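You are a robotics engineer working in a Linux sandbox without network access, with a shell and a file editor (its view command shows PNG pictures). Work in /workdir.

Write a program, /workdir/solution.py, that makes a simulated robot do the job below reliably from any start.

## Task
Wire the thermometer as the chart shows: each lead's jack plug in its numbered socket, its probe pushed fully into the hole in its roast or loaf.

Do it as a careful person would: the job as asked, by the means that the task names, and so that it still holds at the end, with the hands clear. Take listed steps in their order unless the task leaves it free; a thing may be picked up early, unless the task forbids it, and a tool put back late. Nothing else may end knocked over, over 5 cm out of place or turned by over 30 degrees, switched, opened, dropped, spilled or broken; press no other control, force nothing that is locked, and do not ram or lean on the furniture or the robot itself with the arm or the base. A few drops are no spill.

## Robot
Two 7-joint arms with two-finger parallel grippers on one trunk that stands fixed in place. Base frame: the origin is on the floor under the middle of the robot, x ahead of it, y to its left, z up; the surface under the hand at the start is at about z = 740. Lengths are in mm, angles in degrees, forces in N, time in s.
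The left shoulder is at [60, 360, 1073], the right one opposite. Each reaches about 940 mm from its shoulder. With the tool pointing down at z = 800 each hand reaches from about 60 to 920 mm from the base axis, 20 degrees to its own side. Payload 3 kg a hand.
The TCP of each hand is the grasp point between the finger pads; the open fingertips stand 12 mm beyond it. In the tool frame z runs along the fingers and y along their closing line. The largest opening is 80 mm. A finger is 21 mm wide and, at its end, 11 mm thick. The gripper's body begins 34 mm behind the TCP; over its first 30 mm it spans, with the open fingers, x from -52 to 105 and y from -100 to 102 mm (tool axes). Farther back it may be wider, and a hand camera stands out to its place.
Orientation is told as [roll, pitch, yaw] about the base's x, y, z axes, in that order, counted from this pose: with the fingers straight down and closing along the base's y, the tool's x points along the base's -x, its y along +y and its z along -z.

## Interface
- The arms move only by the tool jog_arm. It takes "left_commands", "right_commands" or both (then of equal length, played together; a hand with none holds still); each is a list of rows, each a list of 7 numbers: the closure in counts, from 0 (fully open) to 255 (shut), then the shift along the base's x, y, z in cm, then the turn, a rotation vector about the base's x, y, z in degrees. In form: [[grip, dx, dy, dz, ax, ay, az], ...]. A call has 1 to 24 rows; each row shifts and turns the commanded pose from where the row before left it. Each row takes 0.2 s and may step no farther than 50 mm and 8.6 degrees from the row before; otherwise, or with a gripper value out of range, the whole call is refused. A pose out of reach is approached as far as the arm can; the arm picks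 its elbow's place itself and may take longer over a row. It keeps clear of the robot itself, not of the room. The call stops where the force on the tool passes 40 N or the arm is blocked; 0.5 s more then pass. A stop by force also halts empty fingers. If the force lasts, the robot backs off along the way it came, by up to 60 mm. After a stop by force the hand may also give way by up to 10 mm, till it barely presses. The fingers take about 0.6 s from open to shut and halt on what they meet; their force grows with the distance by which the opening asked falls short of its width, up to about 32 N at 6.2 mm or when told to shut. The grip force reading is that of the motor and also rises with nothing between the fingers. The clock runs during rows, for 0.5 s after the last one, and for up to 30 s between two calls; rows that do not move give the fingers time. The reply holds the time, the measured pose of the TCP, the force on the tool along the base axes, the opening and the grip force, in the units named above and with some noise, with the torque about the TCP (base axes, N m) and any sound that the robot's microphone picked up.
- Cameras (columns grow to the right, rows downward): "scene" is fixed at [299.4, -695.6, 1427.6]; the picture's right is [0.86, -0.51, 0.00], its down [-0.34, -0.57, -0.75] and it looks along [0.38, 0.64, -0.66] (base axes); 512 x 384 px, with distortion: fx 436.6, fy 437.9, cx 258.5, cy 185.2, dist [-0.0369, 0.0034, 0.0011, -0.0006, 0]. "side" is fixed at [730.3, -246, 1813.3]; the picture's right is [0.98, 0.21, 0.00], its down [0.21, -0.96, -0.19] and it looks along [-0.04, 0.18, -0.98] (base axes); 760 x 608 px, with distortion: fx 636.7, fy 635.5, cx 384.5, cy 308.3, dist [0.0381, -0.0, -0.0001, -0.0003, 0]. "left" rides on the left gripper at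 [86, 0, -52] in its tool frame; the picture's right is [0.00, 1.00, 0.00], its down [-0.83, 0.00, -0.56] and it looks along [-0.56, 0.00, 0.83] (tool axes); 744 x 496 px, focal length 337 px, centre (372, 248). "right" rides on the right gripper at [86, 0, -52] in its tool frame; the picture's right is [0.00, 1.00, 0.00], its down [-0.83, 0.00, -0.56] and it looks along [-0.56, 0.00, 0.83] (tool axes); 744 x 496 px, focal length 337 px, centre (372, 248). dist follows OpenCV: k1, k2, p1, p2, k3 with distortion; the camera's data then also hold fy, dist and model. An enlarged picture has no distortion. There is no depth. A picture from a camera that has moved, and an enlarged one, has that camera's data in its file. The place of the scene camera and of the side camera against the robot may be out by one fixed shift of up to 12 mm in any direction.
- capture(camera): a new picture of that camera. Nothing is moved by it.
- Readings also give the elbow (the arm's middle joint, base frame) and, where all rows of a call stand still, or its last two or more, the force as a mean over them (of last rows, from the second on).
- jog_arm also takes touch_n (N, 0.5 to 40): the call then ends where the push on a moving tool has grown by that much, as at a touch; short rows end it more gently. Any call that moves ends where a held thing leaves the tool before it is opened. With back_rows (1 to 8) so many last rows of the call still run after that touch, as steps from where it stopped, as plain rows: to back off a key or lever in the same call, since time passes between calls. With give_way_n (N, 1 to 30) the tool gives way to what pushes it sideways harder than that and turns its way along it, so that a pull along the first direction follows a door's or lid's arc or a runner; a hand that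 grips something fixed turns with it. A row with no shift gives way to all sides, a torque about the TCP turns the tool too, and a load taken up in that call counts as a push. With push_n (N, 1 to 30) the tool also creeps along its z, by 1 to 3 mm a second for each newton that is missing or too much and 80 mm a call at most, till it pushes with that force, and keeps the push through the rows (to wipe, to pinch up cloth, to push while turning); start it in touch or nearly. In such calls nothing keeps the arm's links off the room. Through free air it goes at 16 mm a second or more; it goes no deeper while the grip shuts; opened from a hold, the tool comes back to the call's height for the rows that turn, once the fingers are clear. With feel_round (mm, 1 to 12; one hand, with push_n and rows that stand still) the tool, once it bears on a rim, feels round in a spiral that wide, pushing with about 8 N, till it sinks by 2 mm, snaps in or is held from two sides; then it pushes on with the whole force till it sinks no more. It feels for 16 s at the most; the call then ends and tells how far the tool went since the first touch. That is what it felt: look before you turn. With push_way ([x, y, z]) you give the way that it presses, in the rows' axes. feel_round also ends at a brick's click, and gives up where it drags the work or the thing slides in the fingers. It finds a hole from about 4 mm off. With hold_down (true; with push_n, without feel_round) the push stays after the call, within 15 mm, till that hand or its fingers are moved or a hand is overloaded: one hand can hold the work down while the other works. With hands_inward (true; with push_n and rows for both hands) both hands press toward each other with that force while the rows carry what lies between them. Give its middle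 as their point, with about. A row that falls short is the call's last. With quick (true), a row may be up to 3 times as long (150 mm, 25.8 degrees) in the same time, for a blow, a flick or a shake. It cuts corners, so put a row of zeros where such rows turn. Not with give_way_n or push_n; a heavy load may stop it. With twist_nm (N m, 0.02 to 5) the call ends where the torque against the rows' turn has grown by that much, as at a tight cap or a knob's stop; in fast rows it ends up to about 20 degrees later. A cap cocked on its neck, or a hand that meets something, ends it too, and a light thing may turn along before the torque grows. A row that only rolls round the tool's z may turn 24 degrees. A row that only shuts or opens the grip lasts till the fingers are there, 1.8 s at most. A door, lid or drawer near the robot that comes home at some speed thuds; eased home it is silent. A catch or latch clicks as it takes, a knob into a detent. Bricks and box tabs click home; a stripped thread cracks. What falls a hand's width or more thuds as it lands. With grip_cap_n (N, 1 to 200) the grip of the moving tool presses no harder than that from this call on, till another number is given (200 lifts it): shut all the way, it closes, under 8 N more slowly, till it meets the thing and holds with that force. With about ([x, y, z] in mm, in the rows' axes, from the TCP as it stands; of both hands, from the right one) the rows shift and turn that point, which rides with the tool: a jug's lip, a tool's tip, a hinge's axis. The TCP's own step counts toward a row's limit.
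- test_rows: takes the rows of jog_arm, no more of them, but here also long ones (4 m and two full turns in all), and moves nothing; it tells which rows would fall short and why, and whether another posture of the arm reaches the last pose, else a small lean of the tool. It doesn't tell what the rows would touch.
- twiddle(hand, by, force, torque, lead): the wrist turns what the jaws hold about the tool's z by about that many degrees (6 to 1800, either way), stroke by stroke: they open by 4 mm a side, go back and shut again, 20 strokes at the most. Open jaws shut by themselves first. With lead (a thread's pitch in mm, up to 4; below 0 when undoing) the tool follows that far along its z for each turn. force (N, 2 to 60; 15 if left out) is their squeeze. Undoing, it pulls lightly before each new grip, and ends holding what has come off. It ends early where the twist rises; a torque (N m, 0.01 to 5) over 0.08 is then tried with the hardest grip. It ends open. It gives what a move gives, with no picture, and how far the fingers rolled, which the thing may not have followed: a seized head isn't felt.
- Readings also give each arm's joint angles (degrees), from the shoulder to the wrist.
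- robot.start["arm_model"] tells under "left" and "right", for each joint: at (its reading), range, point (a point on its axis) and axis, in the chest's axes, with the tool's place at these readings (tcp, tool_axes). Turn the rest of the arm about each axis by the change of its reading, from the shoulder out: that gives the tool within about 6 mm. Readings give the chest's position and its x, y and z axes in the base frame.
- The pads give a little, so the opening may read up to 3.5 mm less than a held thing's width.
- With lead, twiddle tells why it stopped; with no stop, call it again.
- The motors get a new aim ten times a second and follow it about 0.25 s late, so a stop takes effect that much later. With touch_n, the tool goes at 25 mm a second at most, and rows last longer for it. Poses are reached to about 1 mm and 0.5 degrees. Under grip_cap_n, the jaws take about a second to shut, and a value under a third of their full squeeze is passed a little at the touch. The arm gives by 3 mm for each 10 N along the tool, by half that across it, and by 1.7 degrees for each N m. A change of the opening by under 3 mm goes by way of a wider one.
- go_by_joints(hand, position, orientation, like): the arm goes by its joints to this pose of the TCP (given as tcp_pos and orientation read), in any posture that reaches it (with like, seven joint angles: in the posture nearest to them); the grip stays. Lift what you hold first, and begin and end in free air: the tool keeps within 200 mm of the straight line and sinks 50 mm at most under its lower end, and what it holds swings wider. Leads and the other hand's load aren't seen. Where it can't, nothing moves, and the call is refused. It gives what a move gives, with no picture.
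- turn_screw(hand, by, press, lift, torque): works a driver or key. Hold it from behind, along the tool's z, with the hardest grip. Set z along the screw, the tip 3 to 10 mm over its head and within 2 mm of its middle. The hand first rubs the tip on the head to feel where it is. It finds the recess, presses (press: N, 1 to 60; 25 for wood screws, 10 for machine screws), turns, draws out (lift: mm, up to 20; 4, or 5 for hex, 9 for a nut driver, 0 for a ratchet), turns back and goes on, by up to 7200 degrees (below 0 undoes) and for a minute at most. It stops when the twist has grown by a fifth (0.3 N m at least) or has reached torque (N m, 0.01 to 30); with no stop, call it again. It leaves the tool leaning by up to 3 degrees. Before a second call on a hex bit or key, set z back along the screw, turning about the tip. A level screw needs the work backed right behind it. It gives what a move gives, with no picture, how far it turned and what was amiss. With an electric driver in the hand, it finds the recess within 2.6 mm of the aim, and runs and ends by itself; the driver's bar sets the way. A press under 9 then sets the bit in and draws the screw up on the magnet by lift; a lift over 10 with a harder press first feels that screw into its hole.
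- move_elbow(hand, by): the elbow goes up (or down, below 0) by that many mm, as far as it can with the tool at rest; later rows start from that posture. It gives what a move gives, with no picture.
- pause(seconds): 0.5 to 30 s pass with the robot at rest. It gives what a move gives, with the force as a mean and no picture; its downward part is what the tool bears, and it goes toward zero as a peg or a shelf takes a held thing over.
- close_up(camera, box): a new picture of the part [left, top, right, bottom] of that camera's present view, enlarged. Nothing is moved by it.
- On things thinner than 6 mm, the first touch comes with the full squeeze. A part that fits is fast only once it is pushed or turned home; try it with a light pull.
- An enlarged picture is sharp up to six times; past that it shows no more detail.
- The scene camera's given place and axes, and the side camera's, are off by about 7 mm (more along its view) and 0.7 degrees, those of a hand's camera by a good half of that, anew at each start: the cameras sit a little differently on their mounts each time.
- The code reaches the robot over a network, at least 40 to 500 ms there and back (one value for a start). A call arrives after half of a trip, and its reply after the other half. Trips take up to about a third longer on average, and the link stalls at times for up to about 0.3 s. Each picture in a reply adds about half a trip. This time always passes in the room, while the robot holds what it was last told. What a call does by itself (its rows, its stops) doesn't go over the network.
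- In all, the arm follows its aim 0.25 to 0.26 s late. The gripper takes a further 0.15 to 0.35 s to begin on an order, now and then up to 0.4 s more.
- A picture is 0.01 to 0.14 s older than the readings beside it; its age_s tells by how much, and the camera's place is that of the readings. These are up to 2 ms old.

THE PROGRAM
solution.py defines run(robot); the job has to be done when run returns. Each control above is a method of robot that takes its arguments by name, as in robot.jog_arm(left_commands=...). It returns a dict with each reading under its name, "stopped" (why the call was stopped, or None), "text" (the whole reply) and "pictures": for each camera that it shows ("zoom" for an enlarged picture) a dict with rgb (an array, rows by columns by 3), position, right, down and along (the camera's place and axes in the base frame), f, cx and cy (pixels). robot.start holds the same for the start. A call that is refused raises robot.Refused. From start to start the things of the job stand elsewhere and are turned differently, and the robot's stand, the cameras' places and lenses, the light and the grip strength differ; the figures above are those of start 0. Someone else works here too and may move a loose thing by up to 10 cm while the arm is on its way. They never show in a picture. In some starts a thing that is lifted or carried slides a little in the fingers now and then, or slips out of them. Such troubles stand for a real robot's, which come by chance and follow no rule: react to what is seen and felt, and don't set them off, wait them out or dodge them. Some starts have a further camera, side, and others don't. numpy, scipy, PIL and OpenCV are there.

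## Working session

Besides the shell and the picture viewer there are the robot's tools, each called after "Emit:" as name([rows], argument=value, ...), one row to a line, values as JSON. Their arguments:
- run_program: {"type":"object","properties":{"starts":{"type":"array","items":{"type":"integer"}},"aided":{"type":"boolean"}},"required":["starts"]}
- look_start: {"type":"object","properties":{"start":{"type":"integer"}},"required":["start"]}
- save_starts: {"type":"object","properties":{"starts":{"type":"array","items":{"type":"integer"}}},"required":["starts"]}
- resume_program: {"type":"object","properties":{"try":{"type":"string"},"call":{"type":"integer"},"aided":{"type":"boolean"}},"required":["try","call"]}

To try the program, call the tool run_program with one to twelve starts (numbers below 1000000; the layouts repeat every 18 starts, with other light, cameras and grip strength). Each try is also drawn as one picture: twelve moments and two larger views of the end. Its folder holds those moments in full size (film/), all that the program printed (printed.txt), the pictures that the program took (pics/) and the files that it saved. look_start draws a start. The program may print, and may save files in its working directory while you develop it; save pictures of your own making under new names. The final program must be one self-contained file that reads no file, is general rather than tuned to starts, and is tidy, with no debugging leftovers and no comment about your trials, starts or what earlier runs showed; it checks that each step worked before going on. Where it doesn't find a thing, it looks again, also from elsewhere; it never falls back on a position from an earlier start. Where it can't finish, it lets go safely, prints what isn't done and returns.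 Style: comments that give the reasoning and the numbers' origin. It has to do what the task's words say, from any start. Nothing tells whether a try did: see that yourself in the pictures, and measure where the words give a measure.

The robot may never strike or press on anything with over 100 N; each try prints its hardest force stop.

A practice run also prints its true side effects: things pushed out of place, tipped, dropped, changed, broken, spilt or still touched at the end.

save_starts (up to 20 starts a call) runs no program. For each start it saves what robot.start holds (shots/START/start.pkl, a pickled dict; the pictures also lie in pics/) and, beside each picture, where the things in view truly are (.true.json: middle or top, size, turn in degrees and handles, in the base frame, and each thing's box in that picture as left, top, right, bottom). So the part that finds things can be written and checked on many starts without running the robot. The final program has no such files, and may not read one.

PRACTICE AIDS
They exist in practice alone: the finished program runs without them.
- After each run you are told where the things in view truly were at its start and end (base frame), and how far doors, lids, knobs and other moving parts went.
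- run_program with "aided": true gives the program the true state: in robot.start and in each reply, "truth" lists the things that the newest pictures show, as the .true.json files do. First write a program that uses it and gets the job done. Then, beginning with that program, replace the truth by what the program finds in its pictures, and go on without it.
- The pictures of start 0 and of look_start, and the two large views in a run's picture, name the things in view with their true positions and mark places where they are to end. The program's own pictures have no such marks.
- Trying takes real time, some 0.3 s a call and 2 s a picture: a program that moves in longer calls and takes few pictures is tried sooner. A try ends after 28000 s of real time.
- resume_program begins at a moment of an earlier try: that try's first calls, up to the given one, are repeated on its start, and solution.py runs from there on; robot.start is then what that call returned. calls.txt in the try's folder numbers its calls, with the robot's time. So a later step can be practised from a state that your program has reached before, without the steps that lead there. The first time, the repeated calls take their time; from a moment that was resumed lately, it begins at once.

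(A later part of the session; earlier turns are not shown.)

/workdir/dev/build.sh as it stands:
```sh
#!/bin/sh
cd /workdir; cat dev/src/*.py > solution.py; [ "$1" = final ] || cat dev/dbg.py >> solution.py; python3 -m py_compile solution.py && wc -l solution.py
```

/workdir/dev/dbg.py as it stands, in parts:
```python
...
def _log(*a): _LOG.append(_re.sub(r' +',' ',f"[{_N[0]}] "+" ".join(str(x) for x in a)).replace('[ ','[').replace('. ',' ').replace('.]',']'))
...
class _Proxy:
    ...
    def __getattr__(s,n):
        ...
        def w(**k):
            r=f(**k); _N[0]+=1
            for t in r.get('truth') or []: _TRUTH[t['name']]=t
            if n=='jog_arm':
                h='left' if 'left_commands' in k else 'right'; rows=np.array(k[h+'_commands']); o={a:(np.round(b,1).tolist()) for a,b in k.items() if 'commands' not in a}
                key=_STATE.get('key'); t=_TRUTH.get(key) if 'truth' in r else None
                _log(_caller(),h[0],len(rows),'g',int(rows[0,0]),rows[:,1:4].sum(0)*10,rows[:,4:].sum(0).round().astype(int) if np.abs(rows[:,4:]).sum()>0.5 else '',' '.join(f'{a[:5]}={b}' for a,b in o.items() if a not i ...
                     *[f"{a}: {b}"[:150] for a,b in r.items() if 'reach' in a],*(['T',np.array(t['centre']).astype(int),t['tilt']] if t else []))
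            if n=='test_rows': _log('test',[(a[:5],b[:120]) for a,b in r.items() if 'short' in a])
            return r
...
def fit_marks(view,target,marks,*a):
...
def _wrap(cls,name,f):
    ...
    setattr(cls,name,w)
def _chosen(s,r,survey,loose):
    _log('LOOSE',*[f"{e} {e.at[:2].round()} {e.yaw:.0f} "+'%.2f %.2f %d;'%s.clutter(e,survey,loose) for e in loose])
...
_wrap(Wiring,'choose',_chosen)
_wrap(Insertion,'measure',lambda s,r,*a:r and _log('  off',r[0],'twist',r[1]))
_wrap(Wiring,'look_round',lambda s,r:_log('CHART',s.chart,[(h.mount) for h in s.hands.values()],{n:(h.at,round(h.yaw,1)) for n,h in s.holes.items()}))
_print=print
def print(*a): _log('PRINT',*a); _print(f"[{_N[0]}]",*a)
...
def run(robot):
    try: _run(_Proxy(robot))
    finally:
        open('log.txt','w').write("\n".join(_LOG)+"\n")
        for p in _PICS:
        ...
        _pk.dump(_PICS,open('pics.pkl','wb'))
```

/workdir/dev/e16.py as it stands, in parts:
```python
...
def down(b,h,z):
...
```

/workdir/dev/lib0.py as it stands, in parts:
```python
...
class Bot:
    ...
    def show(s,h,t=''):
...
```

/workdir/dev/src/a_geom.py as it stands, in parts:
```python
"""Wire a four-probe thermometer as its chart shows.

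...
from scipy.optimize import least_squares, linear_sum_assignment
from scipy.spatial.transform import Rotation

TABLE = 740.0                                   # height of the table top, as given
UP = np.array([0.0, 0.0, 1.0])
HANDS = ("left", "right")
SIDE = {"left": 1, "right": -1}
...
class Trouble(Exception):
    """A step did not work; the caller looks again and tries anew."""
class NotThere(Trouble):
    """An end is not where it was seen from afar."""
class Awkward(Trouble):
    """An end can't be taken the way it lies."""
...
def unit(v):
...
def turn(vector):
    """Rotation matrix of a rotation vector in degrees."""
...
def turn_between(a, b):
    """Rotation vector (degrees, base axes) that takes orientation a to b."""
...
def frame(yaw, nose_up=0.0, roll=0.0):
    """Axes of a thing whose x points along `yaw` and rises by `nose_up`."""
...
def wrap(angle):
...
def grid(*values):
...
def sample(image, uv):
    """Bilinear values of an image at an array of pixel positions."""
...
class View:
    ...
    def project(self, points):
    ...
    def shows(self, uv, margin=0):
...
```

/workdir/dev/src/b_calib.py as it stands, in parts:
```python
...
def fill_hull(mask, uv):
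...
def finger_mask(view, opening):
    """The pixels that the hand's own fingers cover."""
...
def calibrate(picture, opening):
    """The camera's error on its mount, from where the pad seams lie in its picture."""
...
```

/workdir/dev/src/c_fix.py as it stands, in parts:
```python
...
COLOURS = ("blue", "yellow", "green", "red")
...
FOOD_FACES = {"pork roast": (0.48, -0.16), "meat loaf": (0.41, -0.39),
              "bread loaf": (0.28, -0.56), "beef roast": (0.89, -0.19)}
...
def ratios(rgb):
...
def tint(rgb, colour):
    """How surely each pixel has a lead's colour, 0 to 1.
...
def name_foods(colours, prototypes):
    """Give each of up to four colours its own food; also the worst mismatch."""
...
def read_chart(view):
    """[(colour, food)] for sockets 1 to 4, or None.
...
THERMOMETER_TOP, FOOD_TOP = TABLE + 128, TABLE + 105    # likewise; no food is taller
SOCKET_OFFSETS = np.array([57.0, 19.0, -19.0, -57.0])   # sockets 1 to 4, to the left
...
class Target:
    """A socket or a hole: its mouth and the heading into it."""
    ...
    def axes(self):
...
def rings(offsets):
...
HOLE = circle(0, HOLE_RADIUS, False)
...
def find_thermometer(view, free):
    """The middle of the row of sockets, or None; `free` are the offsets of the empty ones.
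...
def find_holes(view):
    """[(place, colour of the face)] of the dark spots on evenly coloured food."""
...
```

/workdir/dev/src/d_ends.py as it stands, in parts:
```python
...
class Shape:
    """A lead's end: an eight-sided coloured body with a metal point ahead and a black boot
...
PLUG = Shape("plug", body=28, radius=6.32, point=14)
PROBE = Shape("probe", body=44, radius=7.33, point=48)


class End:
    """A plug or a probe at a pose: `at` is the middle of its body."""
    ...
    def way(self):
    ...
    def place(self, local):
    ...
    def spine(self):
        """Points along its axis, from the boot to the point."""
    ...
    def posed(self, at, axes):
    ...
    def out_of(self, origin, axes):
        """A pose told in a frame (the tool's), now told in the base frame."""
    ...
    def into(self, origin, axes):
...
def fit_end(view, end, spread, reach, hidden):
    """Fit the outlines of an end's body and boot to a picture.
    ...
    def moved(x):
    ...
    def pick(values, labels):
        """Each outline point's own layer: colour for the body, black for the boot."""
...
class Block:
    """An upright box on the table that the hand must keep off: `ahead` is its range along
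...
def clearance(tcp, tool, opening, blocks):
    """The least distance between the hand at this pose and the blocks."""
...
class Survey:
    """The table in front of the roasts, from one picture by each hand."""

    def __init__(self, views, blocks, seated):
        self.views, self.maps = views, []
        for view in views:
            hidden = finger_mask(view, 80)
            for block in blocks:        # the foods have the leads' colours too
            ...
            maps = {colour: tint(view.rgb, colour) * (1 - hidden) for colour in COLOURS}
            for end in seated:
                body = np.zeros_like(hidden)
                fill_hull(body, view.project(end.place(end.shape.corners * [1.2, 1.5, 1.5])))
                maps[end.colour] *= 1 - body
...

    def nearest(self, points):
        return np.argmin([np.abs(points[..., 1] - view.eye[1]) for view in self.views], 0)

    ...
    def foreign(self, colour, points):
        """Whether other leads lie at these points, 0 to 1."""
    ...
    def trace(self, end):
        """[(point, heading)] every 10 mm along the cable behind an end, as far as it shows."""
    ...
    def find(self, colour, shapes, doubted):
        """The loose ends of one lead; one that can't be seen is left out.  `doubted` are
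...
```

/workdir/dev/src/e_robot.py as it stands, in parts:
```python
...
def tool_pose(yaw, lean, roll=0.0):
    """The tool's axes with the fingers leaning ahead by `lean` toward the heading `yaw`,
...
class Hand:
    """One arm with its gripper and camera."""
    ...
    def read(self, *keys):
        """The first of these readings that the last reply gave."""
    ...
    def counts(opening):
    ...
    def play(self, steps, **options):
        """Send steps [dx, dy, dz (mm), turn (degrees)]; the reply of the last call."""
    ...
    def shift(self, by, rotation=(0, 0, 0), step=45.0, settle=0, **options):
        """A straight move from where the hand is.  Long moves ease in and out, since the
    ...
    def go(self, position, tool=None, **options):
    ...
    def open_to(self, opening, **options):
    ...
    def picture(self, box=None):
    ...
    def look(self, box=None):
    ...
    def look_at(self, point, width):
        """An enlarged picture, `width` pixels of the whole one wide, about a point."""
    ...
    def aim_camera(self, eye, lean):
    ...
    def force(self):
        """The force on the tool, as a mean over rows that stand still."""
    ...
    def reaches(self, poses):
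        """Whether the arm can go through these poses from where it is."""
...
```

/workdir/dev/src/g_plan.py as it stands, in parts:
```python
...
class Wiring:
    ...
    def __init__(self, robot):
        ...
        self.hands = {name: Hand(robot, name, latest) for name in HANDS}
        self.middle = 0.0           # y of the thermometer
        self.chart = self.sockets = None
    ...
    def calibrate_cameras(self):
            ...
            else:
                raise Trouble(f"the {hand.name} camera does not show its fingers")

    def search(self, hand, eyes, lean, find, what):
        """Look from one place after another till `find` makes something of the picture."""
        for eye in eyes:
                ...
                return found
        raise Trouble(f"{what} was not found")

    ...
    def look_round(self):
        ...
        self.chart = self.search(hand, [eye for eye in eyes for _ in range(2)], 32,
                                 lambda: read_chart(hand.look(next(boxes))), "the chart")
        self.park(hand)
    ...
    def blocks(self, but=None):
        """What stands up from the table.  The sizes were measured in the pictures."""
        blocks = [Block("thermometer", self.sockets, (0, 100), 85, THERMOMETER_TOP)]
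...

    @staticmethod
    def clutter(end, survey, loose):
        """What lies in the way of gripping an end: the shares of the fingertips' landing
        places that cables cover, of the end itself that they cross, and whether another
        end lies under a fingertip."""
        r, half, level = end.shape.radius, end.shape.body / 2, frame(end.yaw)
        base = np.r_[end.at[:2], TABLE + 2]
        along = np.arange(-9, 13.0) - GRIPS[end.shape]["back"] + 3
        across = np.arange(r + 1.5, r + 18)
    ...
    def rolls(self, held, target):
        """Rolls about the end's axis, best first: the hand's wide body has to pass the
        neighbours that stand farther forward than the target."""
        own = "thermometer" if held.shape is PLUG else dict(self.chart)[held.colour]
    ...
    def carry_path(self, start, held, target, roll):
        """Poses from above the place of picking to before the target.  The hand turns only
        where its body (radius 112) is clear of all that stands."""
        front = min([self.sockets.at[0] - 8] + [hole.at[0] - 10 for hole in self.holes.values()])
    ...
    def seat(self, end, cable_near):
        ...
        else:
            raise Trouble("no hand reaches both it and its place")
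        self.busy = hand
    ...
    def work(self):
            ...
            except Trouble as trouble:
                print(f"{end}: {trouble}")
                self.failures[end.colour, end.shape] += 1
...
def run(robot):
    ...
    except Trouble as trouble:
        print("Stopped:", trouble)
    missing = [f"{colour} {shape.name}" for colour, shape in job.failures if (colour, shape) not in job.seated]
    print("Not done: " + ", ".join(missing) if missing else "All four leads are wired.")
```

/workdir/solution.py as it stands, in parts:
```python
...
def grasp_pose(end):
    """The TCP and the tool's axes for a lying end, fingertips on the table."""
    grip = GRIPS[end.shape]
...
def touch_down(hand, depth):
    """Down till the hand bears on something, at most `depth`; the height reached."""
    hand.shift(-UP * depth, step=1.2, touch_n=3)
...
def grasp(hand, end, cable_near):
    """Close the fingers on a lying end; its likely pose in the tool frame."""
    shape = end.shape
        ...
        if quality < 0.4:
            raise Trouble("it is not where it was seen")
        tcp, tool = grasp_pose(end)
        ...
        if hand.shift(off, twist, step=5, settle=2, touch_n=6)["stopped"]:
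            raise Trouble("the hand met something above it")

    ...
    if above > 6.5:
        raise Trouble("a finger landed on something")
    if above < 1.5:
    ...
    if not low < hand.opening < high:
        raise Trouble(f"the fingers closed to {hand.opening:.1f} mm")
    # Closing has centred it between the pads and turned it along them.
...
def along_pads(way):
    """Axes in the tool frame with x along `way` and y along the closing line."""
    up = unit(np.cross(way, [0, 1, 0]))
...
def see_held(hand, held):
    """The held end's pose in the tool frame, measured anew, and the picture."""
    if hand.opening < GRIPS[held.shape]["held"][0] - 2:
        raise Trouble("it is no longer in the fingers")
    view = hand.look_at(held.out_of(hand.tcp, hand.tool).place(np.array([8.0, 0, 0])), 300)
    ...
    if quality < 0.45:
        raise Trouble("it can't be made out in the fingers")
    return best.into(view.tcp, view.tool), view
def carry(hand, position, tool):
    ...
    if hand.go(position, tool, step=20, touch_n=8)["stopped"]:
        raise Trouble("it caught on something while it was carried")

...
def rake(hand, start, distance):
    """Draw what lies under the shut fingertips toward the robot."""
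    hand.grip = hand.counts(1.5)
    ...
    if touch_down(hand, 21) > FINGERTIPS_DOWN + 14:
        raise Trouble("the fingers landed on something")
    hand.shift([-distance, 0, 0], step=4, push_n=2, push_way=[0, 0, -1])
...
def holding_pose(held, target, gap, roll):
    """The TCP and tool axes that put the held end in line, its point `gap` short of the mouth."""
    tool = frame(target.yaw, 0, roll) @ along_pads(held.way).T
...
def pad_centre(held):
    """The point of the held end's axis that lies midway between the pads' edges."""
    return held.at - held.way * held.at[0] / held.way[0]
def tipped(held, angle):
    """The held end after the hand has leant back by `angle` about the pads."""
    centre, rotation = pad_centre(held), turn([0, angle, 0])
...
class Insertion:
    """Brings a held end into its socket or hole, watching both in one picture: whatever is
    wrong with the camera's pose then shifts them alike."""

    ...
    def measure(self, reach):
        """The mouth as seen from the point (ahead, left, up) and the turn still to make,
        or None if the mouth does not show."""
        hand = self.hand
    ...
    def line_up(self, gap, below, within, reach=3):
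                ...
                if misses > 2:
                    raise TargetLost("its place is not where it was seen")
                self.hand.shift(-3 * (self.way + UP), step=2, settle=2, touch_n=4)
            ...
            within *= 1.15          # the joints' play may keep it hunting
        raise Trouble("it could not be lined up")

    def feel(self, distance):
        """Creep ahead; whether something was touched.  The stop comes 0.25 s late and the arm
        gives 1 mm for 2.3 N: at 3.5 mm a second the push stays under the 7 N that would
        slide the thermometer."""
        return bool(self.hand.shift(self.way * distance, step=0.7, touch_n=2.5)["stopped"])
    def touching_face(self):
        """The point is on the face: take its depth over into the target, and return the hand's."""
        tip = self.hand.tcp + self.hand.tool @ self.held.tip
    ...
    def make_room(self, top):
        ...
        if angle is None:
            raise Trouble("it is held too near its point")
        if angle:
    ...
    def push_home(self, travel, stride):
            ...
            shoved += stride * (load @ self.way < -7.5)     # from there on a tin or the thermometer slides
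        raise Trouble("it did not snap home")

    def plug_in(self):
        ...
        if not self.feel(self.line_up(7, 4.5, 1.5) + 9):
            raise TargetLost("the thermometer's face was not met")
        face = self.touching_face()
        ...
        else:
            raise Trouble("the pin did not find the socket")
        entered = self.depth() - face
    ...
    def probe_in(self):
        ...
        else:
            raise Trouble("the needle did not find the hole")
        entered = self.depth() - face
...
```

View /workdir/view/a.png

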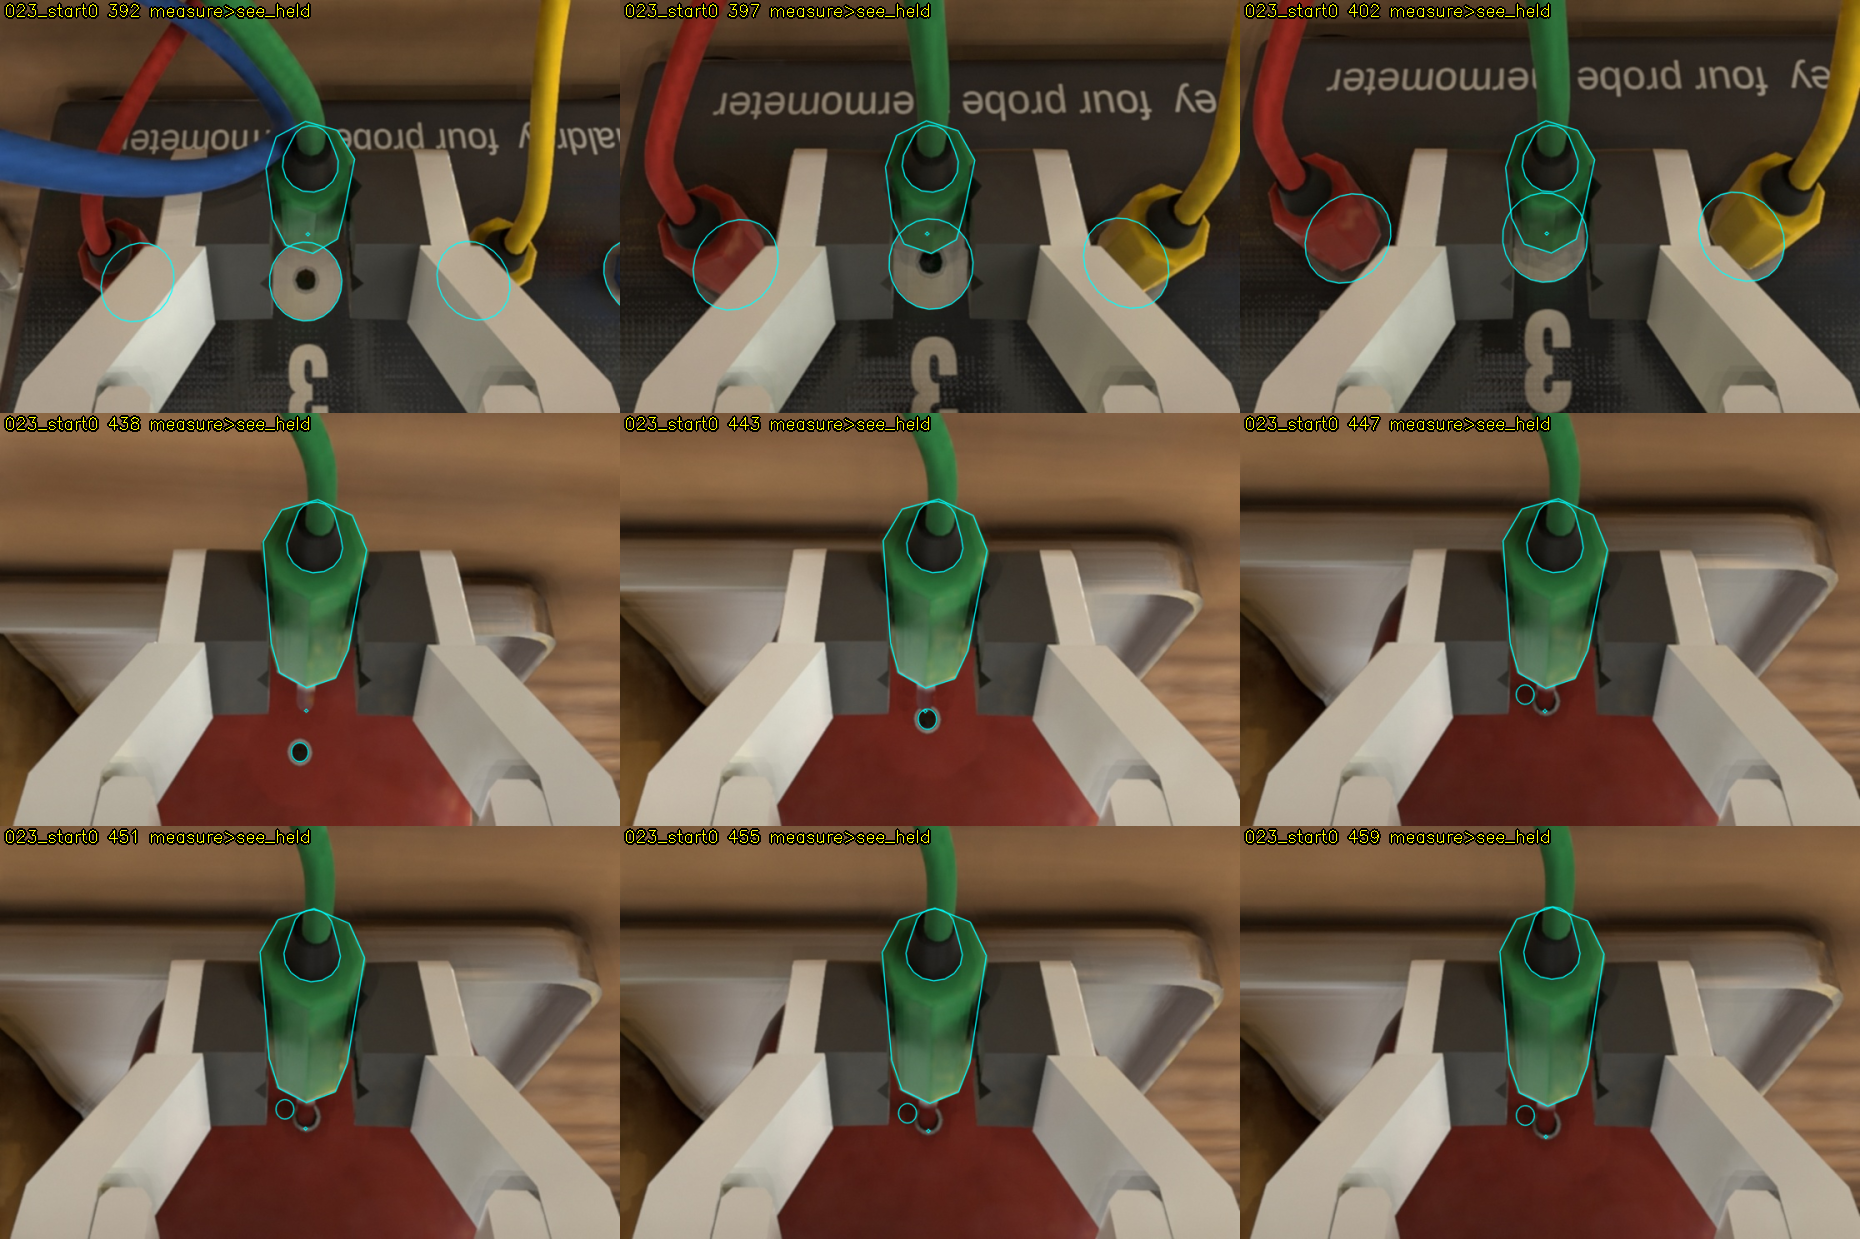

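```bash
cd /workdir && cat > dev/src/f_skills.py <<'EOF'


# -------------------------------------------------------------------------- taking an end

# How an end is held: from above and behind, the fingers leaning toward the point so that
# the camera sees along it.  `lean`: as far as the camera stays off the cable (plug), or
# less, so that the needle shows beyond the handle (probe).  `back`: the TCP's place behind
# the body's middle, which leaves the housing short of the face that the end goes into.
# `held`: the opening read with it in the grip (the pads give by about 1.5 mm).
GRIPS = {PLUG: dict(lean=25, back=10, held=(9.3, 12.2)), PROBE: dict(lean=16, back=12, held=(11.3, 14.2))}
FINGERTIPS_DOWN = TABLE + 15    # the TCP's height when the leaning fingertips meet the table
UPRIGHT_DOWN = TABLE + 12.5     # and when they point straight down
CARRY = TABLE + 75              # above the seated ends (55), low enough to drag the lead little
ABOVE_ALL = TABLE + 160         # the fingertips clear the thermometer (128)
RAKE_TOOL = tool_pose(0, 23)    # leaning so, the housing stands only 31 mm ahead of the TCP


def open_for(radius):
    """3 mm of play on each side: more would only gather the cables that lie beside it."""
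    return 2 * radius + 6.5


def grasp_pose(end):
    """The TCP and the tool's axes for a lying end, fingertips on the table."""
    grip = GRIPS[end.shape]
    tcp = end.at - frame(end.yaw)[:, 0] * grip["back"]
    return np.r_[tcp[:2], FINGERTIPS_DOWN], tool_pose(end.yaw, grip["lean"])


def from_above(tcp, tool):
    """The poses by which the hand comes down to one on the table."""
    return [(np.r_[tcp[:2], ABOVE_ALL], tool), (tcp, tool)]


def come_down(hand, tcp, tool, height):
    """To `height` over a pose on the table; guarded, since things may have been moved."""
    hand.go(*from_above(tcp, tool)[0])
    if hand.go(tcp + UP * height, tool, step=5, settle=2, touch_n=6)["stopped"]:
        raise Awkward("the hand met something on its way down")


def touch_down(hand, depth):
    """Down till the hand bears on something, at most `depth`; the height reached."""
    hand.shift(-UP * depth, step=1.2, touch_n=3)
    return hand.tcp[2]


def grasp(hand, end, cable_near):
    """Close the fingers on a lying end; its likely pose in the tool frame."""
    hand.grip = hand.counts(open_for(end.shape.radius))
    come_down(hand, *grasp_pose(end), 45)

    # Close in on it by its own picture: it may have been moved, and the arm is only good to 2 mm.
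    hover = 14
    for reach, spread in [(14, (5, 6, 1.5, 6, 4))] + [(4, (2, 3, 1.5, 3, 3))] * 4:
        view = hand.look_at(end.at, 330)
        end, quality = fit_end(view, end, spread, reach, finger_mask(view, hand.opening))
        if quality < 0.4:
            raise NotThere("it is not where it was seen")
        tcp, tool = grasp_pose(end)
        off, twist = tcp + UP * hover - view.tcp, turn_between(view.tool, tool)
        ahead, left, up = off @ frame(end.yaw)
        if abs(ahead) < 2 and abs(left) < 1.2 and abs(up) < 5 and abs(twist[2]) < 3:
            break
        if hand.shift(off, twist, step=5, settle=2, touch_n=6)["stopped"]:
            raise Awkward("the hand met something above it")

    # A fingertip may come to rest on a cable (3.8 mm) and still grip well.  On the bare table
    # it is lifted to about that height beside a cable, so that it closes over it, not round it.
    above = touch_down(hand, hover + 5) - FINGERTIPS_DOWN
    if above > 6.5:
        raise Awkward("a finger landed on something")
    if above < 1.5 and cable_near:
        hand.shift(UP * (2.5 - above))
    held = end.into(hand.tcp, hand.tool)
    hand.open_to(0)
    low, high = GRIPS[end.shape]["held"]
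    if not low < hand.opening < high:
        raise Awkward(f"the fingers closed to {hand.opening:.1f} mm")
    # Closing has centred it between the pads and turned it along them.
    return held.posed(held.at * [1, 0, 1], along_pads(unit(held.way * [1, 0, 1])))


def along_pads(way):
    """Axes in the tool frame with x along `way` and y along the closing line."""
    up = unit(np.cross(way, [0, 1, 0]))
    return np.column_stack([way, np.cross(up, way), up])


def see_held(hand, held):
    """The held end's pose in the tool frame, measured anew, and the picture."""
    if hand.opening < GRIPS[held.shape]["held"][0] - 2:
        raise Trouble("it is no longer in the fingers")
    view = hand.look_at(held.out_of(hand.tcp, hand.tool).place(np.array([8.0, 0, 0])), 300)
    hidden = finger_mask(view, hand.opening)
    best, quality = None, 0
    # It may have slid along the pads or tipped between them since it was last seen.
    for slide, tip in ((0, 0), (0, 9), (0, -9), (6, 0), (-6, 0), (0, 20), (0, -20), (6, 12), (6, -12)):
        guess = held.posed(held.at + held.way * slide, turn([0, tip, 0]) @ held.axes).out_of(view.tcp, view.tool)
        fitted, score = fit_end(view, guess, (4, 1.5, 3, 2, 8), 4, hidden)
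        if score > quality:
            best, quality = fitted, score
        if quality > 0.7:
            break
    if quality < 0.45:
        raise Trouble("it can't be made out in the fingers")
    return best.into(view.tcp, view.tool), view


def carry(hand, position, tool):
    """A move with a lead in the hand.  It stops before a caught lead can drag anything far."""
    if hand.go(position, tool, step=20, touch_n=8)["stopped"]:
        raise Trouble("it caught on something while it was carried")


def set_down(hand, height):
    """Lower what is held till the TCP is at `height` or it bears on something."""
    hand.go(np.r_[hand.tcp[:2], height], step=4, touch_n=4)


def put_back(hand, trail):
    """Undo a failed attempt: back through the poses of `trail`, and down onto the table."""
    try:
        for position, tool in trail[:0:-1]:
            carry(hand, position, tool)
    except Trouble as trouble:
        print("  laid down short of its place:", trouble)
    set_down(hand, trail[0][0][2] + 2)


# ------------------------------------------------------------------ making room for a grip

def rake(hand, start, distance):
    """Draw what lies under the shut fingertips toward the robot."""
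    hand.grip = hand.counts(1.5)
    come_down(hand, start, RAKE_TOOL, 16)
    if touch_down(hand, 21) > FINGERTIPS_DOWN + 14:
        raise Awkward("the fingers landed on something")
    hand.shift([-distance, 0, 0], step=4, push_n=2, push_way=[0, 0, -1])
    hand.shift([4, 0, 30], step=15)


def lay_aside(hand, colour, radius, path):
    """Pinch a lead's body or cable at the first pose of `path` and lay it down under the last."""
    (tcp, tool), spot = path[0], np.r_[path[0][0][:2], TABLE + radius]
    hand.grip = hand.counts(open_for(radius))
    come_down(hand, tcp, tool, 18)
    for _ in range(3):              # centre the fingers on the band of its colour
        view = hand.look_at(spot, 330)
        sideways = np.arange(-9, 9.1, 0.5)
        band = spot + grid(np.arange(-5, 6), np.linspace(-radius, radius, 5), [0]) @ tool.T
        share = sample(tint(view.rgb, colour), view.project(band + np.outer(sideways, tool[:, 1])[:, None])).mean(1)
        if share.max() < 0.45:
            raise NotThere("it is not where it was seen")
        spot = spot + tool[:, 1] * sideways[share > 0.9 * share.max()].mean()
        off = (spot - view.tcp) @ tool[:, 1]
        if abs(off) < 1.2:
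            break
        hand.shift(off * tool[:, 1], step=5, settle=2)
    if touch_down(hand, 23) > UPRIGHT_DOWN + 1.3 * radius:
        raise Awkward("a finger landed on something")
    hand.open_to(0)
    if hand.opening < 0.35 * radius:
        raise Awkward("the fingers closed on nothing")
    try:
        for position, tool in path[1:]:
            carry(hand, position, tool)
    finally:
        set_down(hand, UPRIGHT_DOWN + 3)
        hand.open_to(open_for(radius) + 2)


# -------------------------------------------------------------------------- putting it in

def holding_pose(held, target, gap, roll):
    """The TCP and tool axes that put the held end in line, its point `gap` short of the mouth."""
    tool = frame(target.yaw, 0, roll) @ along_pads(held.way).T
    return target.at - target.axes[:, 0] * gap - tool @ held.tip, tool


def room_at_face(held, target, inside, roll):
    """What is left between the hand and the face when the point is `inside` the mouth."""
    face = Block("face", target, (0, 50), 60, THERMOMETER_TOP if held.shape is PLUG else FOOD_TOP)
    return clearance(*holding_pose(held, target, -inside, roll), 2 * held.shape.radius, [face])


def pad_centre(held):
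    """The point of the held end's axis that lies midway between the pads' edges."""
    return held.at - held.way * held.at[0] / held.way[0]


def tipped(held, angle):
    """The held end after the hand has leant back by `angle` about the pads."""
    centre, rotation = pad_centre(held), turn([0, angle, 0])
    return held.posed(centre + rotation @ (held.at - centre), rotation @ held.axes)


class Insertion:
    """Brings a held end into its socket or hole, watching both in one picture: whatever is
    wrong with the camera's pose then shifts them alike."""

    def __init__(self, hand, held, target, roll, marks):
        self.hand, self.held, self.target, self.roll, self.marks = hand, held, target, roll, marks
        self.way = target.axes[:, 0]
        self.rest = hand.force()
        hand.heard = ""

    def depth(self):
        return self.hand.tcp @ self.way

    def end(self):
        return self.held.out_of(self.hand.tcp, self.hand.tool)

    def measure(self, reach):
        """The mouth as seen from the point (ahead, left, up) and the turn still to make,
        or None if the mouth does not show."""
        self.held, view = see_held(self.hand, self.held)
        end = self.held.out_of(view.tcp, view.tool)
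        hidden = finger_mask(view, self.hand.opening)
        fill_hull(hidden, view.project(end.place(end.shape.corners)))
        if end.shape is PLUG:
            hidden |= sum(tint(view.rgb, colour) for colour in COLOURS) > 0.8     # cables, seated plugs
        else:
            needle = grid((0, end.shape.body / 2 + end.shape.point), (-1.8, 1.8), (-1.5, 1.5))
            fill_hull(hidden, view.project(end.place(needle)))
        seen, quality, marks = fit_marks(view, self.target, self.marks, (0.5, 5, 5, 0.1), reach, hidden)
        # A short arc of a small hole is too easily found in the edges of fingers and handle.
        if quality < 0.5 or marks < (12 if end.shape is PLUG else 26):
            return None
        self.target = seen
        return (seen.at - end.tip) @ seen.axes, turn_between(view.tool, holding_pose(self.held, seen, 0, self.roll)[1])

    def sight(self, reach):
        """Measure; if the end itself covers the mouth, look over it from lower down."""
        for _ in range(3):
            seen = self.measure(reach)
            if seen is not None:
                return seen
            self.hand.shift(-3 * (self.way + UP), step=2, settle=2, touch_n=4)
            reach = 14
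        raise Trouble("its place is not where it was seen")

    def line_up(self, stages, reach=4):
        """For each stage (gap, below, within) set the point `gap` before the mouth and `below`
        it, to `within` across the way.  Returns the gap reached."""
        mouth, twist = self.sight(reach)
        for gap, below, within in stages:
            for _ in range(8):
                off, twisted = mouth - [gap, 0, below], np.linalg.norm(twist) > 1.5
                if np.hypot(*off[1:]) < within and abs(off[0]) < 2 and not twisted:
                    break
                off[0] *= abs(off[0]) > 1
                lever = self.hand.tool @ self.held.tip
                self.hand.shift(self.target.axes @ off + lever - turn(twist * twisted) @ lever, twist * twisted,
                                step=2, settle=2, touch_n=4)
                mouth, twist = self.sight(4)
                within *= 1.15      # the joints' play may keep it hunting
            else:
                raise Trouble("it could not be lined up")
        return mouth[0]

    def feel(self, distance):
        """Creep ahead; whether something was touched.  The stop comes 0.25 s late and the arm
        gives 1 mm for 2.3 N: at 3.5 mm a second the push stays under the 4.5 N that would
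        slide a roast in its tin."""
        return bool(self.hand.shift(self.way * distance, step=0.7, touch_n=2.5)["stopped"])

    def enter(self, goal):
        """Feel on toward the depth `goal`.  A rub in the mouth stops the hand like the face
        does, but lets it get on afterwards.  Returns the depth reached."""
        before = -np.inf
        while before + 1.5 < self.depth() < goal - 1.5:
            before = self.depth()
            self.feel(goal - before)
        return self.depth()

    def touching_face(self):
        """The point is on the face: take its depth over into the target, and return the hand's."""
        self.target = Target(self.target.at + self.way * ((self.end().tip - self.target.at) @ self.way), self.target.yaw)
        return self.depth()

    def give_way(self, load):
        """Yield to the sideways part of a load, which would add friction, tip the end in the
        fingers or slide the work.  Returns whether there was any to speak of."""
        side = load - self.way * (load @ self.way)
        if np.linalg.norm(side) > 1.3:
            self.hand.shift(np.clip(side / 3, -1, 1), settle=1)
        return np.linalg.norm(side) > 1.3

    def make_room(self, ease=False):
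        """The hand's housing may meet the face before the end is home.  Then, with the point
        holding the end in line, the grip is eased and the hand leans back about the pads."""
        hand = self.hand
        angle = next((a for a in range(0, 31, 2)
                      if room_at_face(tipped(self.held, a), self.target, self.held.shape.point, self.roll) > 5), None)
        if angle is None:
            raise Trouble("it is held too near its point")
        if angle or ease:
            for _ in range(3):
                if not self.give_way(hand.force() - self.rest):
                    break
            about = hand.tool @ pad_centre(self.held)
            try:
                hand.play([np.zeros(6)] * 4, grip_cap_n=2)
                hand.play([np.r_[0, 0, 0, -hand.tool[:, 1]]] * angle + [np.zeros(6)] * 2, about=about.tolist())
            finally:
                hand.play([np.zeros(6)] * 4, grip_cap_n=200)
            self.held = tipped(self.held, angle)

    def push(self, goal, stride):
        """Push on in strides, to the depth `goal` at most; whether the snap was heard."""
        hand, shoves = self.hand, 0
        while self.depth() < goal and shoves < 4:
            reply = hand.play([np.r_[self.way * stride / 4, 0, 0, 0]] * 4 + [np.zeros(6)] * 4)
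            load = np.array(hand.read("mean force", "wrist_force")) - self.rest
            if "snap" not in hand.heard:
                self.give_way(load)
            if "snap" in hand.heard or load @ self.way < -14 or reply["stopped"]:
                break
            shoves += load @ self.way < -7.5        # from there on a tin or the thermometer slides
        return "snap" in hand.heard

    def push_home(self, goal, stride):
        self.make_room()
        if not self.push(goal, stride):
            # It may be canted in its mouth; in an eased grip it settles in line.
            self.hand.shift(-3 * self.way, step=1, settle=1)
            self.held = see_held(self.hand, self.held)[0]
            self.make_room(ease=True)
            if not self.push(self.depth() + 4 * stride + 6, stride):
                raise Trouble("it did not snap home")

    def plug_in(self):
        hand = self.hand
        # The pin hides behind the body and depth shows poorly from behind, so the face is
        # felt first, on the ring under the mouth.
        if not self.feel(self.line_up([(14, 4.5, 3), (7, 4.5, 1.5)], reach=12) + 9):
            raise Trouble("the thermometer's face was not met")
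        face = self.touching_face()
        hand.shift(-3 * self.way, settle=1)
        self.line_up([(3, 0, 0.9)])
        # The joints' play shifts the pin by a mm or so at each reversal, as much as the mouth
        # forgives.  After a miss it stays on the ring and is slid over into the mouth, farther
        # each time to take up that play.
        for extra in (0, 0.3, 0.6, 0.6, 0.9, 0.9):
            if self.enter(face + 8) > face + 3:
                return self.push_home(face + PLUG.point + 9, 2)
            across = self.target.axes[:, 1:] @ self.sight(4)[0][1:]
            hand.shift(across + extra * unit(across), step=0.4, settle=3, push_n=2, push_way=self.way.tolist())
        raise Trouble("the pin did not find the socket")

    def probe_in(self):
        stages, reach = [(18, 3, 2), (7, 0, 0.8)], 12
        for _ in range(4):
            face = self.line_up(stages, reach) + self.depth()
            if self.enter(face + 18) > face + 9:
                # The food may slide up to 20 mm, till it meets the back of its tin.
                return self.push_home(face + PROBE.point + 26, 5)
            self.touching_face()
            self.hand.shift(-8 * self.way, step=4, settle=1)
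            stages, reach = stages[-1:], 4
        raise Trouble("the needle did not find the hole")

    def run(self):
        """Seat the end, or else draw it out again.  Returns the mouth, where it then is."""
        start = self.depth()
        try:
            if self.held.shape is PLUG:
                self.plug_in()
            else:
                self.probe_in()
        except Trouble:
            self.hand.shift(-self.way * max(0, self.depth() - start), step=5, touch_n=12)
            raise
        return Target(self.end().tip - self.way * self.held.shape.point, self.target.yaw)
EOF
cat > dev/src/g_layout.py <<'EOF'


# ------------------------------------------------------------------ getting at the ends

def footprint(at, yaw, radius):
    """The ground that the open fingertips take up on both sides of what they are to grip."""
    across = np.arange(radius + 1.5, radius + 18, 1.5)
    return np.r_[at[:2], TABLE + 2] + grid(np.arange(-10, 13, 1.5), np.r_[across, -across], [0]) @ frame(yaw).T


def lane(target):
    """The ground that a seated end and the raised loop of its cable keep the hand from."""
    return target.at + grid(np.arange(-190, -20, 10), np.arange(-35, 36, 10), [0]) @ target.axes.T


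class Layout:
    """The loose ends at one moment: what is in the way of each, and how to free it."""

    def __init__(self, survey, loose, blocks, missed):
        self.survey, self.loose, self.blocks = survey, loose, blocks
        self.missed = missed            # places where the fingers have come down in vain

    def near(self, end, points, margin=0):
        """The other loose ends within `margin` of these points."""
        return [other for other in self.loose if other is not end and other.distance(points).min() <= margin]

    def misses(self, at):
        return sum(np.linalg.norm((at - place)[:2]) < 8 for place in self.missed)

    def landing(self, end):
        return footprint(grasp_pose(end)[0], end.yaw, end.shape.radius)

    def cover(self, end):
        """How far an end has to be drawn back to come out from under other cables."""
        back = np.arange(end.shape.point + end.shape.body + 8.0)
        crossed = self.survey.foreign(end.colour, end.tip - np.outer(back, end.way)) > 0.6
        return back[crossed].max() + 12 if crossed.sum() > 2 else 0

    def raking(self, end):
        """For an end that lies too near the tins for the hand's wide body: where to land behind
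        it, how far to draw, and the ground that it sweeps.  None if it can be gripped as it lies."""
        tcp, tool = grasp_pose(end)
        need = next((d for d in range(0, 200, 4) if clearance(tcp - [d, 0, 0], tool, 20, self.blocks) > 4), 200)
        if need == 0:
            return None
        # Behind the body, or behind its cable; the fingertips' rear edge is 9 mm from the TCP.
        neck = end.at - end.way * (end.shape.body / 2 + 16)
        spots = [np.r_[at[0] + behind, at[1], FINGERTIPS_DOWN]
                 for at, behind in ((end.at, end.shape.radius + 11), (neck, 12), (neck, 7))]
        start = max(spots, key=lambda at: min(clearance(at, RAKE_TOOL, 0, self.blocks), 3) - 3 * self.misses(at))
        swept = end.spine()[:, None] - grid(np.arange(0, need + 38, 6), [0], [0])
        return start, start[0] - end.at[0] + need, swept.reshape(-1, 3)

    def pinches(self, end):
        """[(cost, place, heading, radius)]: where its body or cable can be pinched, best first."""
        half, cover = end.shape.body / 2, self.cover(end)
        spots = [(abs(x) / 40, end.at + end.way * x, end.yaw, end.shape.radius) for x in (0, 6 - half, half - 6)
                 if half + end.shape.point - x > cover]
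        spots += [(1 + k / 4, at, yaw, CABLE_RADIUS) for k, (at, yaw) in enumerate(self.survey.trace(end)[1:12])]
        found = []
        for cost, at, yaw, radius in spots:
            landing = footprint(at, yaw, radius)
            between = at + grid(np.arange(-10, 11), (-radius, 0, radius), [0]) @ frame(yaw).T
            if not self.near(end, landing):
                # A finger that rests on another cable still gets hold of a body, but not of a cable.
                cost += self.survey.foreign(end.colour, landing).mean() * (40 if radius == CABLE_RADIUS else 6)
                cost += 30 * self.survey.foreign(end.colour, between).mean() + 3 * self.misses(at)
                found.append((cost, at, yaw, radius))
        return sorted(found, key=lambda spot: spot[0])

    def free_places(self, end, goal, anchor, keep_off):
        """The end as it might be laid, best first: on bare wood, clear of the other ends, near
        its `goal`, within the cable's reach of `anchor`, and off the (weight, points) of `keep_off`."""
        places = grid(goal.at[0] - np.arange(105, 230, 12), end.at[1] + np.arange(-240, 241, 12), [end.shape.lying])
        span = max(LEAD_REACH, np.linalg.norm((end.at - anchor)[:2]))
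        options = []
        # Both wrists turn at least 100 degrees either way.
        for yaw in [-90, -60, 60, 90] + [end.yaw] * (abs(end.yaw) < 100):
            model = end.posed(np.zeros(3), frame(yaw))
            spines = places[:, None] + model.spine()
            around = places[:, None] + grid(np.arange(-35, 36, 5), np.arange(-30, 31, 5), [-4]) @ model.axes.T
            change = np.linalg.norm((places - end.at)[:, :2], axis=1) / 100 + abs(wrap(yaw - end.yaw)) / 60
            cost = (change + 9 * (change < 0.35) + np.abs(places[:, 1] - goal.at[1]) / 300
                    + 8 * self.survey.at("covered", around).mean(1)
                    + np.maximum(np.linalg.norm((places - anchor)[:, :2], axis=1) - span, 0) / 10)
            for other in self.loose:
                if other is not end:
                    cost += np.maximum(38 - other.distance(spines).min(1), 0) / 6
            for weight, points in keep_off:
                cost += weight * np.clip(1.5 - KDTree(points[:, :2]).query(spines[..., :2])[0].min(1) / 14, 0, 1)
            options += [(cost[i], model.posed(places[i], model.axes)) for i in np.argsort(cost)[:40]]
        for _, laid in sorted(options, key=lambda option: option[0]):
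            if clearance(*grasp_pose(laid), 20, self.blocks) > 10:
                yield laid

    def moves(self, end, places):
        """(cost, radius, path) for laying an end at one of `places`, best first.  The path: pinch,
        draw it out from under other cables, lift it over the other ends, carry."""
        draw = -self.cover(end) * frame(end.yaw)[:, 0]
        places = list(itertools.islice(places, 4))
        for (cost, at, yaw, radius), laid in itertools.product(self.pinches(end), places):
            swing = wrap(laid.yaw - end.yaw)
            yaw = wrap(yaw + swing / 2 + np.array([0, 180]))
            yaw = yaw[np.abs(yaw).argmin()] - swing / 2     # the fingers fit either way round
            start = np.r_[at[:2], UPRIGHT_DOWN]
            lifted = start + draw + UP * 35
            there = np.r_[(laid.at + turn(UP * swing) @ (at - end.at))[:2], lifted[2]]
            path = [(position, tool_pose(yaw + share * swing, 0)) for position, share in (
                (start, 0), (start + draw + UP * 3, 0), (lifted, 0), ((lifted + there) / 2, 0.5), (there, 1))]
            if all(clearance(*pose, 20, self.blocks) > 4 for pose in path + [(there - UP * 35, path[-1][1])]):
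                yield cost, radius, path
EOF
git mv -k dev/src/g_plan.py dev/old_g_plan.py 2>/dev/null || mv dev/src/g_plan.py dev/old_g_plan.py
cat > dev/src/h_job.py <<'EOF'


# ------------------------------------------------------------------------------- the job

ENDS = list(itertools.product(COLOURS, (PLUG, PROBE)))
# Where the hand cameras look down from (x, and y from the thermometer's middle): the first
# shows the whole of the table's front, the others look round what may hide an end.
VANTAGES = ((570, 280), (640, 170), (520, 390))


class Wiring:
    """Looks at the table, takes the easiest next step, and looks again."""

    def __init__(self, robot):
        latest = dict(robot.start)
        self.hands = {name: Hand(robot, name, latest) for name in HANDS}
        self.middle = 0.0                   # y of the thermometer
        self.chart = self.sockets = None
        self.holes, self.faces = {}, {}     # by food: its hole, and the colour round that
        self.tins = {}                      # by hand: the two foods on its side, and their tin
        self.snapped, self.seated = set(), set()    # heard going home; also seen to be there still
        self.effort = dict.fromkeys(ENDS, 0)        # steps spent on each end
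        self.awkward = set()                # ends that have to be laid anew before the next grip
        self.doubted, self.missed = [], []

    # ---- looking

    def park(self, hand, vantage=VANTAGES[0]):
        """Let go, then up and aside, where the camera sees its half of the table from above."""
        if hand.tcp[2] < ABOVE_ALL - 10:
            if hand.opening < 16:
                hand.open_to(hand.opening + 9)
            hand.shift([-10, 0, ABOVE_ALL - hand.tcp[2]], step=25)
        hand.grip = 0
        hand.aim_camera([vantage[0], self.middle + vantage[1] * SIDE[hand.name], TABLE + 330], -12)

    def calibrate_cameras(self):
        for hand in self.hands.values():
            for vantage in VANTAGES:
                self.park(hand, vantage)
                hand.mount, quality = calibrate(hand.picture([130, 200, 614, 496]), hand.opening)
                if quality > 0.6:
                    break
            else:
                raise Trouble(f"the {hand.name} camera does not show its fingers")

    def search(self, hand, eyes, lean, find, what):
        """Look from one place after another till `find` makes something of the picture."""
        for eye in eyes:
            hand.aim_camera(eye, lean)
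            found = find()
            if found is not None:
                return found
        raise Trouble(f"{what} was not found")

    def free_sockets(self):
        taken = [k for k, (colour, _) in enumerate(self.chart or []) if (colour, PLUG) in self.seated]
        return np.delete(SOCKET_OFFSETS, taken)

    def locate_sockets(self, hand):
        for shifts in ((0, 120, -120, 240, -240), (0, 20, -20)):    # find it, then face it squarely
            self.sockets = self.search(hand, [(540, self.middle + y, TABLE + 190) for y in shifts], 15,
                                       lambda: find_thermometer(hand.look(), self.free_sockets()), "the thermometer")
            squarely = abs(self.sockets.at[1] - self.middle) < 60
            self.middle = self.sockets.at[1]
            if squarely:
                break

    def search_tin(self, hand, pick):
        """A tin stands on each side of the thermometer; `pick` chooses among the holes seen there."""
        side = SIDE[hand.name]
        eyes = [(x, self.middle + side * y, TABLE + z)
                for x, y, z in ((540, 265, 190), (560, 230, 160), (560, 330, 170), (600, 280, 220), (480, 280, 190))]
        return self.search(hand, eyes, 15, lambda: pick([hole for hole in find_holes(hand.look())
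                                                         if (hole[0][1] - self.middle) * side > 90]),
                           f"the food on the {hand.name}")

    def note_tin(self, hand, foods, pair):
        for food, (hole, face) in zip(foods, pair):
            self.holes[food], self.faces[food] = hole, face
        self.tins[hand.name] = foods, Target((pair[0][0].at + pair[1][0].at) / 2, pair[0][0].yaw)

    def look_round(self):
        self.calibrate_cameras()
        hand = self.hands["left"]
        self.locate_sockets(hand)
        eyes = [(x, self.middle + y, TABLE + z) for x, y, z in ((600, 0, 440), (640, 70, 400), (620, -70, 470))]
        boxes = itertools.cycle(([120, 0, 624, 336], None))
        self.chart = self.search(hand, [eye for eye in eyes for _ in range(2)], 32,
                                 lambda: read_chart(hand.look(next(boxes))), "the chart")
        pairs = [self.search_tin(hand, pair_holes) for hand in self.hands.values()]
        foods, _ = name_foods([face for pair in pairs for _, face in pair], FOOD_FACES)
        for k, hand in enumerate(self.hands.values()):
            self.note_tin(hand, foods[2 * k:2 * k + 2], pairs[k])

    def look_again(self, colour, shape):
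        """Find an end's socket or hole anew: it may have been shoved or moved."""
        for hand in self.hands.values():
            self.park(hand)
        if shape is PLUG:
            return self.locate_sockets(self.hands_for(0)[0])
        food = dict(self.chart)[colour]
        name, foods = next((name, foods) for name, (foods, _) in self.tins.items() if food in foods)
        if not any((other, PROBE) in self.seated for other, its in self.chart if its in foods):
            return self.note_tin(self.hands[name], foods, self.search_tin(self.hands[name], pair_holes))

        def alone(holes):       # the other hole is filled; the faces' hues differ by 0.2 or more
            alike = [at for at, face in holes if np.hypot(*np.subtract(ratios(face), ratios(self.faces[food]))) < 0.12]
            return min(alike, key=lambda at: np.linalg.norm(at - self.holes[food].at), default=None)

        self.holes[food].at = self.search_tin(self.hands[name], alone)

    def socket_offset(self, colour):
        return SOCKET_OFFSETS[[other for other, _ in self.chart].index(colour)]

    def target(self, colour, shape):
        if shape is PROBE:
            return self.holes[dict(self.chart)[colour]]
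        return Target(self.sockets.at + self.sockets.axes[:, 1] * self.socket_offset(colour), self.sockets.yaw)

    def at_home(self, colour, shape):
        mouth = self.target(colour, shape)
        return End(colour, shape, mouth.at - mouth.axes[:, 0] * shape.body / 2, mouth.axes)

    def fixtures(self):
        """What stands up from the table.  The sizes were measured in the pictures."""
        return ([Block("thermometer", self.sockets, (0, 100), 85, THERMOMETER_TOP)]
                + [Block(food, hole, (0, 175), 55, FOOD_TOP) for food, hole in self.holes.items()]
                + [Block("tin", tin, (-17, 190), 145, TABLE + 18) for _, tin in self.tins.values()])

    def blocks(self):
        """The fixtures and the seated ends, with the stiff start of their cables."""
        return self.fixtures() + [Block("end", self.target(colour, shape), (-shape.body - 16, 0), shape.radius,
                                        self.target(colour, shape).at[2] + shape.radius) for colour, shape in self.seated]

    def survey(self):
        """The layout, from the first vantage that shows every end, or else the most."""
        seen = []
        for vantage in VANTAGES:
            for hand in self.hands.values():
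                self.park(hand, vantage)
            survey = Survey([hand.look() for hand in self.hands.values()], self.fixtures(),
                            [self.at_home(*key) for key in self.snapped])
            seated = {end.key for end in survey.seated}
            loose = [end for colour in COLOURS for end in survey.find(
                colour, [shape for shape in (PLUG, PROBE) if (colour, shape) not in seated], self.doubted)]
            seen.append((survey, seated, loose))
            if len(seated) + len(loose) == len(ENDS):
                break
        for hand in self.hands.values() if len(seen) > 1 else ():
            self.park(hand)
        survey, self.seated, loose = max(seen, key=lambda s: 1.1 * len(s[1]) + len(s[2]))
        return Layout(survey, loose, self.blocks(), self.missed)

    # ---- choosing

    def hands_for(self, y):
        return [self.hands[name] for name in (HANDS if y > self.middle else HANDS[::-1])]

    def moving(self, layout, end, ground=None):
        """(cost, step) for laying an end elsewhere, off the `ground` that another needs; or None."""
        other = end.colour, PROBE if end.shape is PLUG else PLUG
        anchor = next((e.at for e in layout.loose if e.key == other), self.at_home(*other).at)
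        keep_off = [(1, lane(self.target(*key))) for key in ENDS
                    if key != end.key and (key in self.seated or end.shape is PROBE)]
        keep_off += [] if ground is None else [(6, ground)]
        places = layout.free_places(end, self.target(*end.key), anchor, keep_off)
        moves = list(itertools.islice(layout.moves(end, places), 8))
        return (3 + moves[0][0] + self.effort[end.key], lambda: self.move(end, moves)) if moves else None

    def next_for(self, layout, end):
        """(cost, step) of what is best done next for one end."""
        raking, landing = layout.raking(end), layout.landing(end)
        cables = layout.survey.foreign(end.colour, landing).mean()
        if raking:
            start, distance, ground = raking
            direct, shifted = (2.5, lambda: self.rake(end, start, distance)), layout.near(end, ground, 4)
        elif end.key in self.awkward or layout.cover(end) or layout.near(end, landing):
            direct, ground = (9, lambda: self.seat(end, cables > 0.01)), landing
            shifted = layout.near(end, ground) + [end]
        else:
            direct, ground = (6 * cables, lambda: self.seat(end, cables > 0.01)), lane(self.target(*end.key))
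            shifted = layout.near(end, ground, 4)
        # The ends in `shifted` had better be laid elsewhere first, if that can be done.
        options = [self.moving(layout, other, None if other is end else ground) for other in shifted]
        options.append((direct[0] + 5 * bool(shifted), direct[1]))
        return min(filter(None, options), key=lambda option: option[0])

    def choose(self, layout):
        """The end to work for and the step to take, or None."""
        options = []
        for end in layout.loose:
            if end.shape is PLUG or (end.colour, PLUG) in self.seated:      # the task names the plug first
                # A seated probe's loop falls over the other ends, the more the farther out it is.
                rank = (end.shape is PROBE) * (10 + abs(self.target(*end.key).at[1] - self.middle) / 100)
                options.append((rank + 1.5 * self.effort[end.key], end))
        best = np.inf, None
        for rank, end in sorted(options, key=lambda option: option[0]):
            if rank < best[0]:
                cost, step = self.next_for(layout, end)
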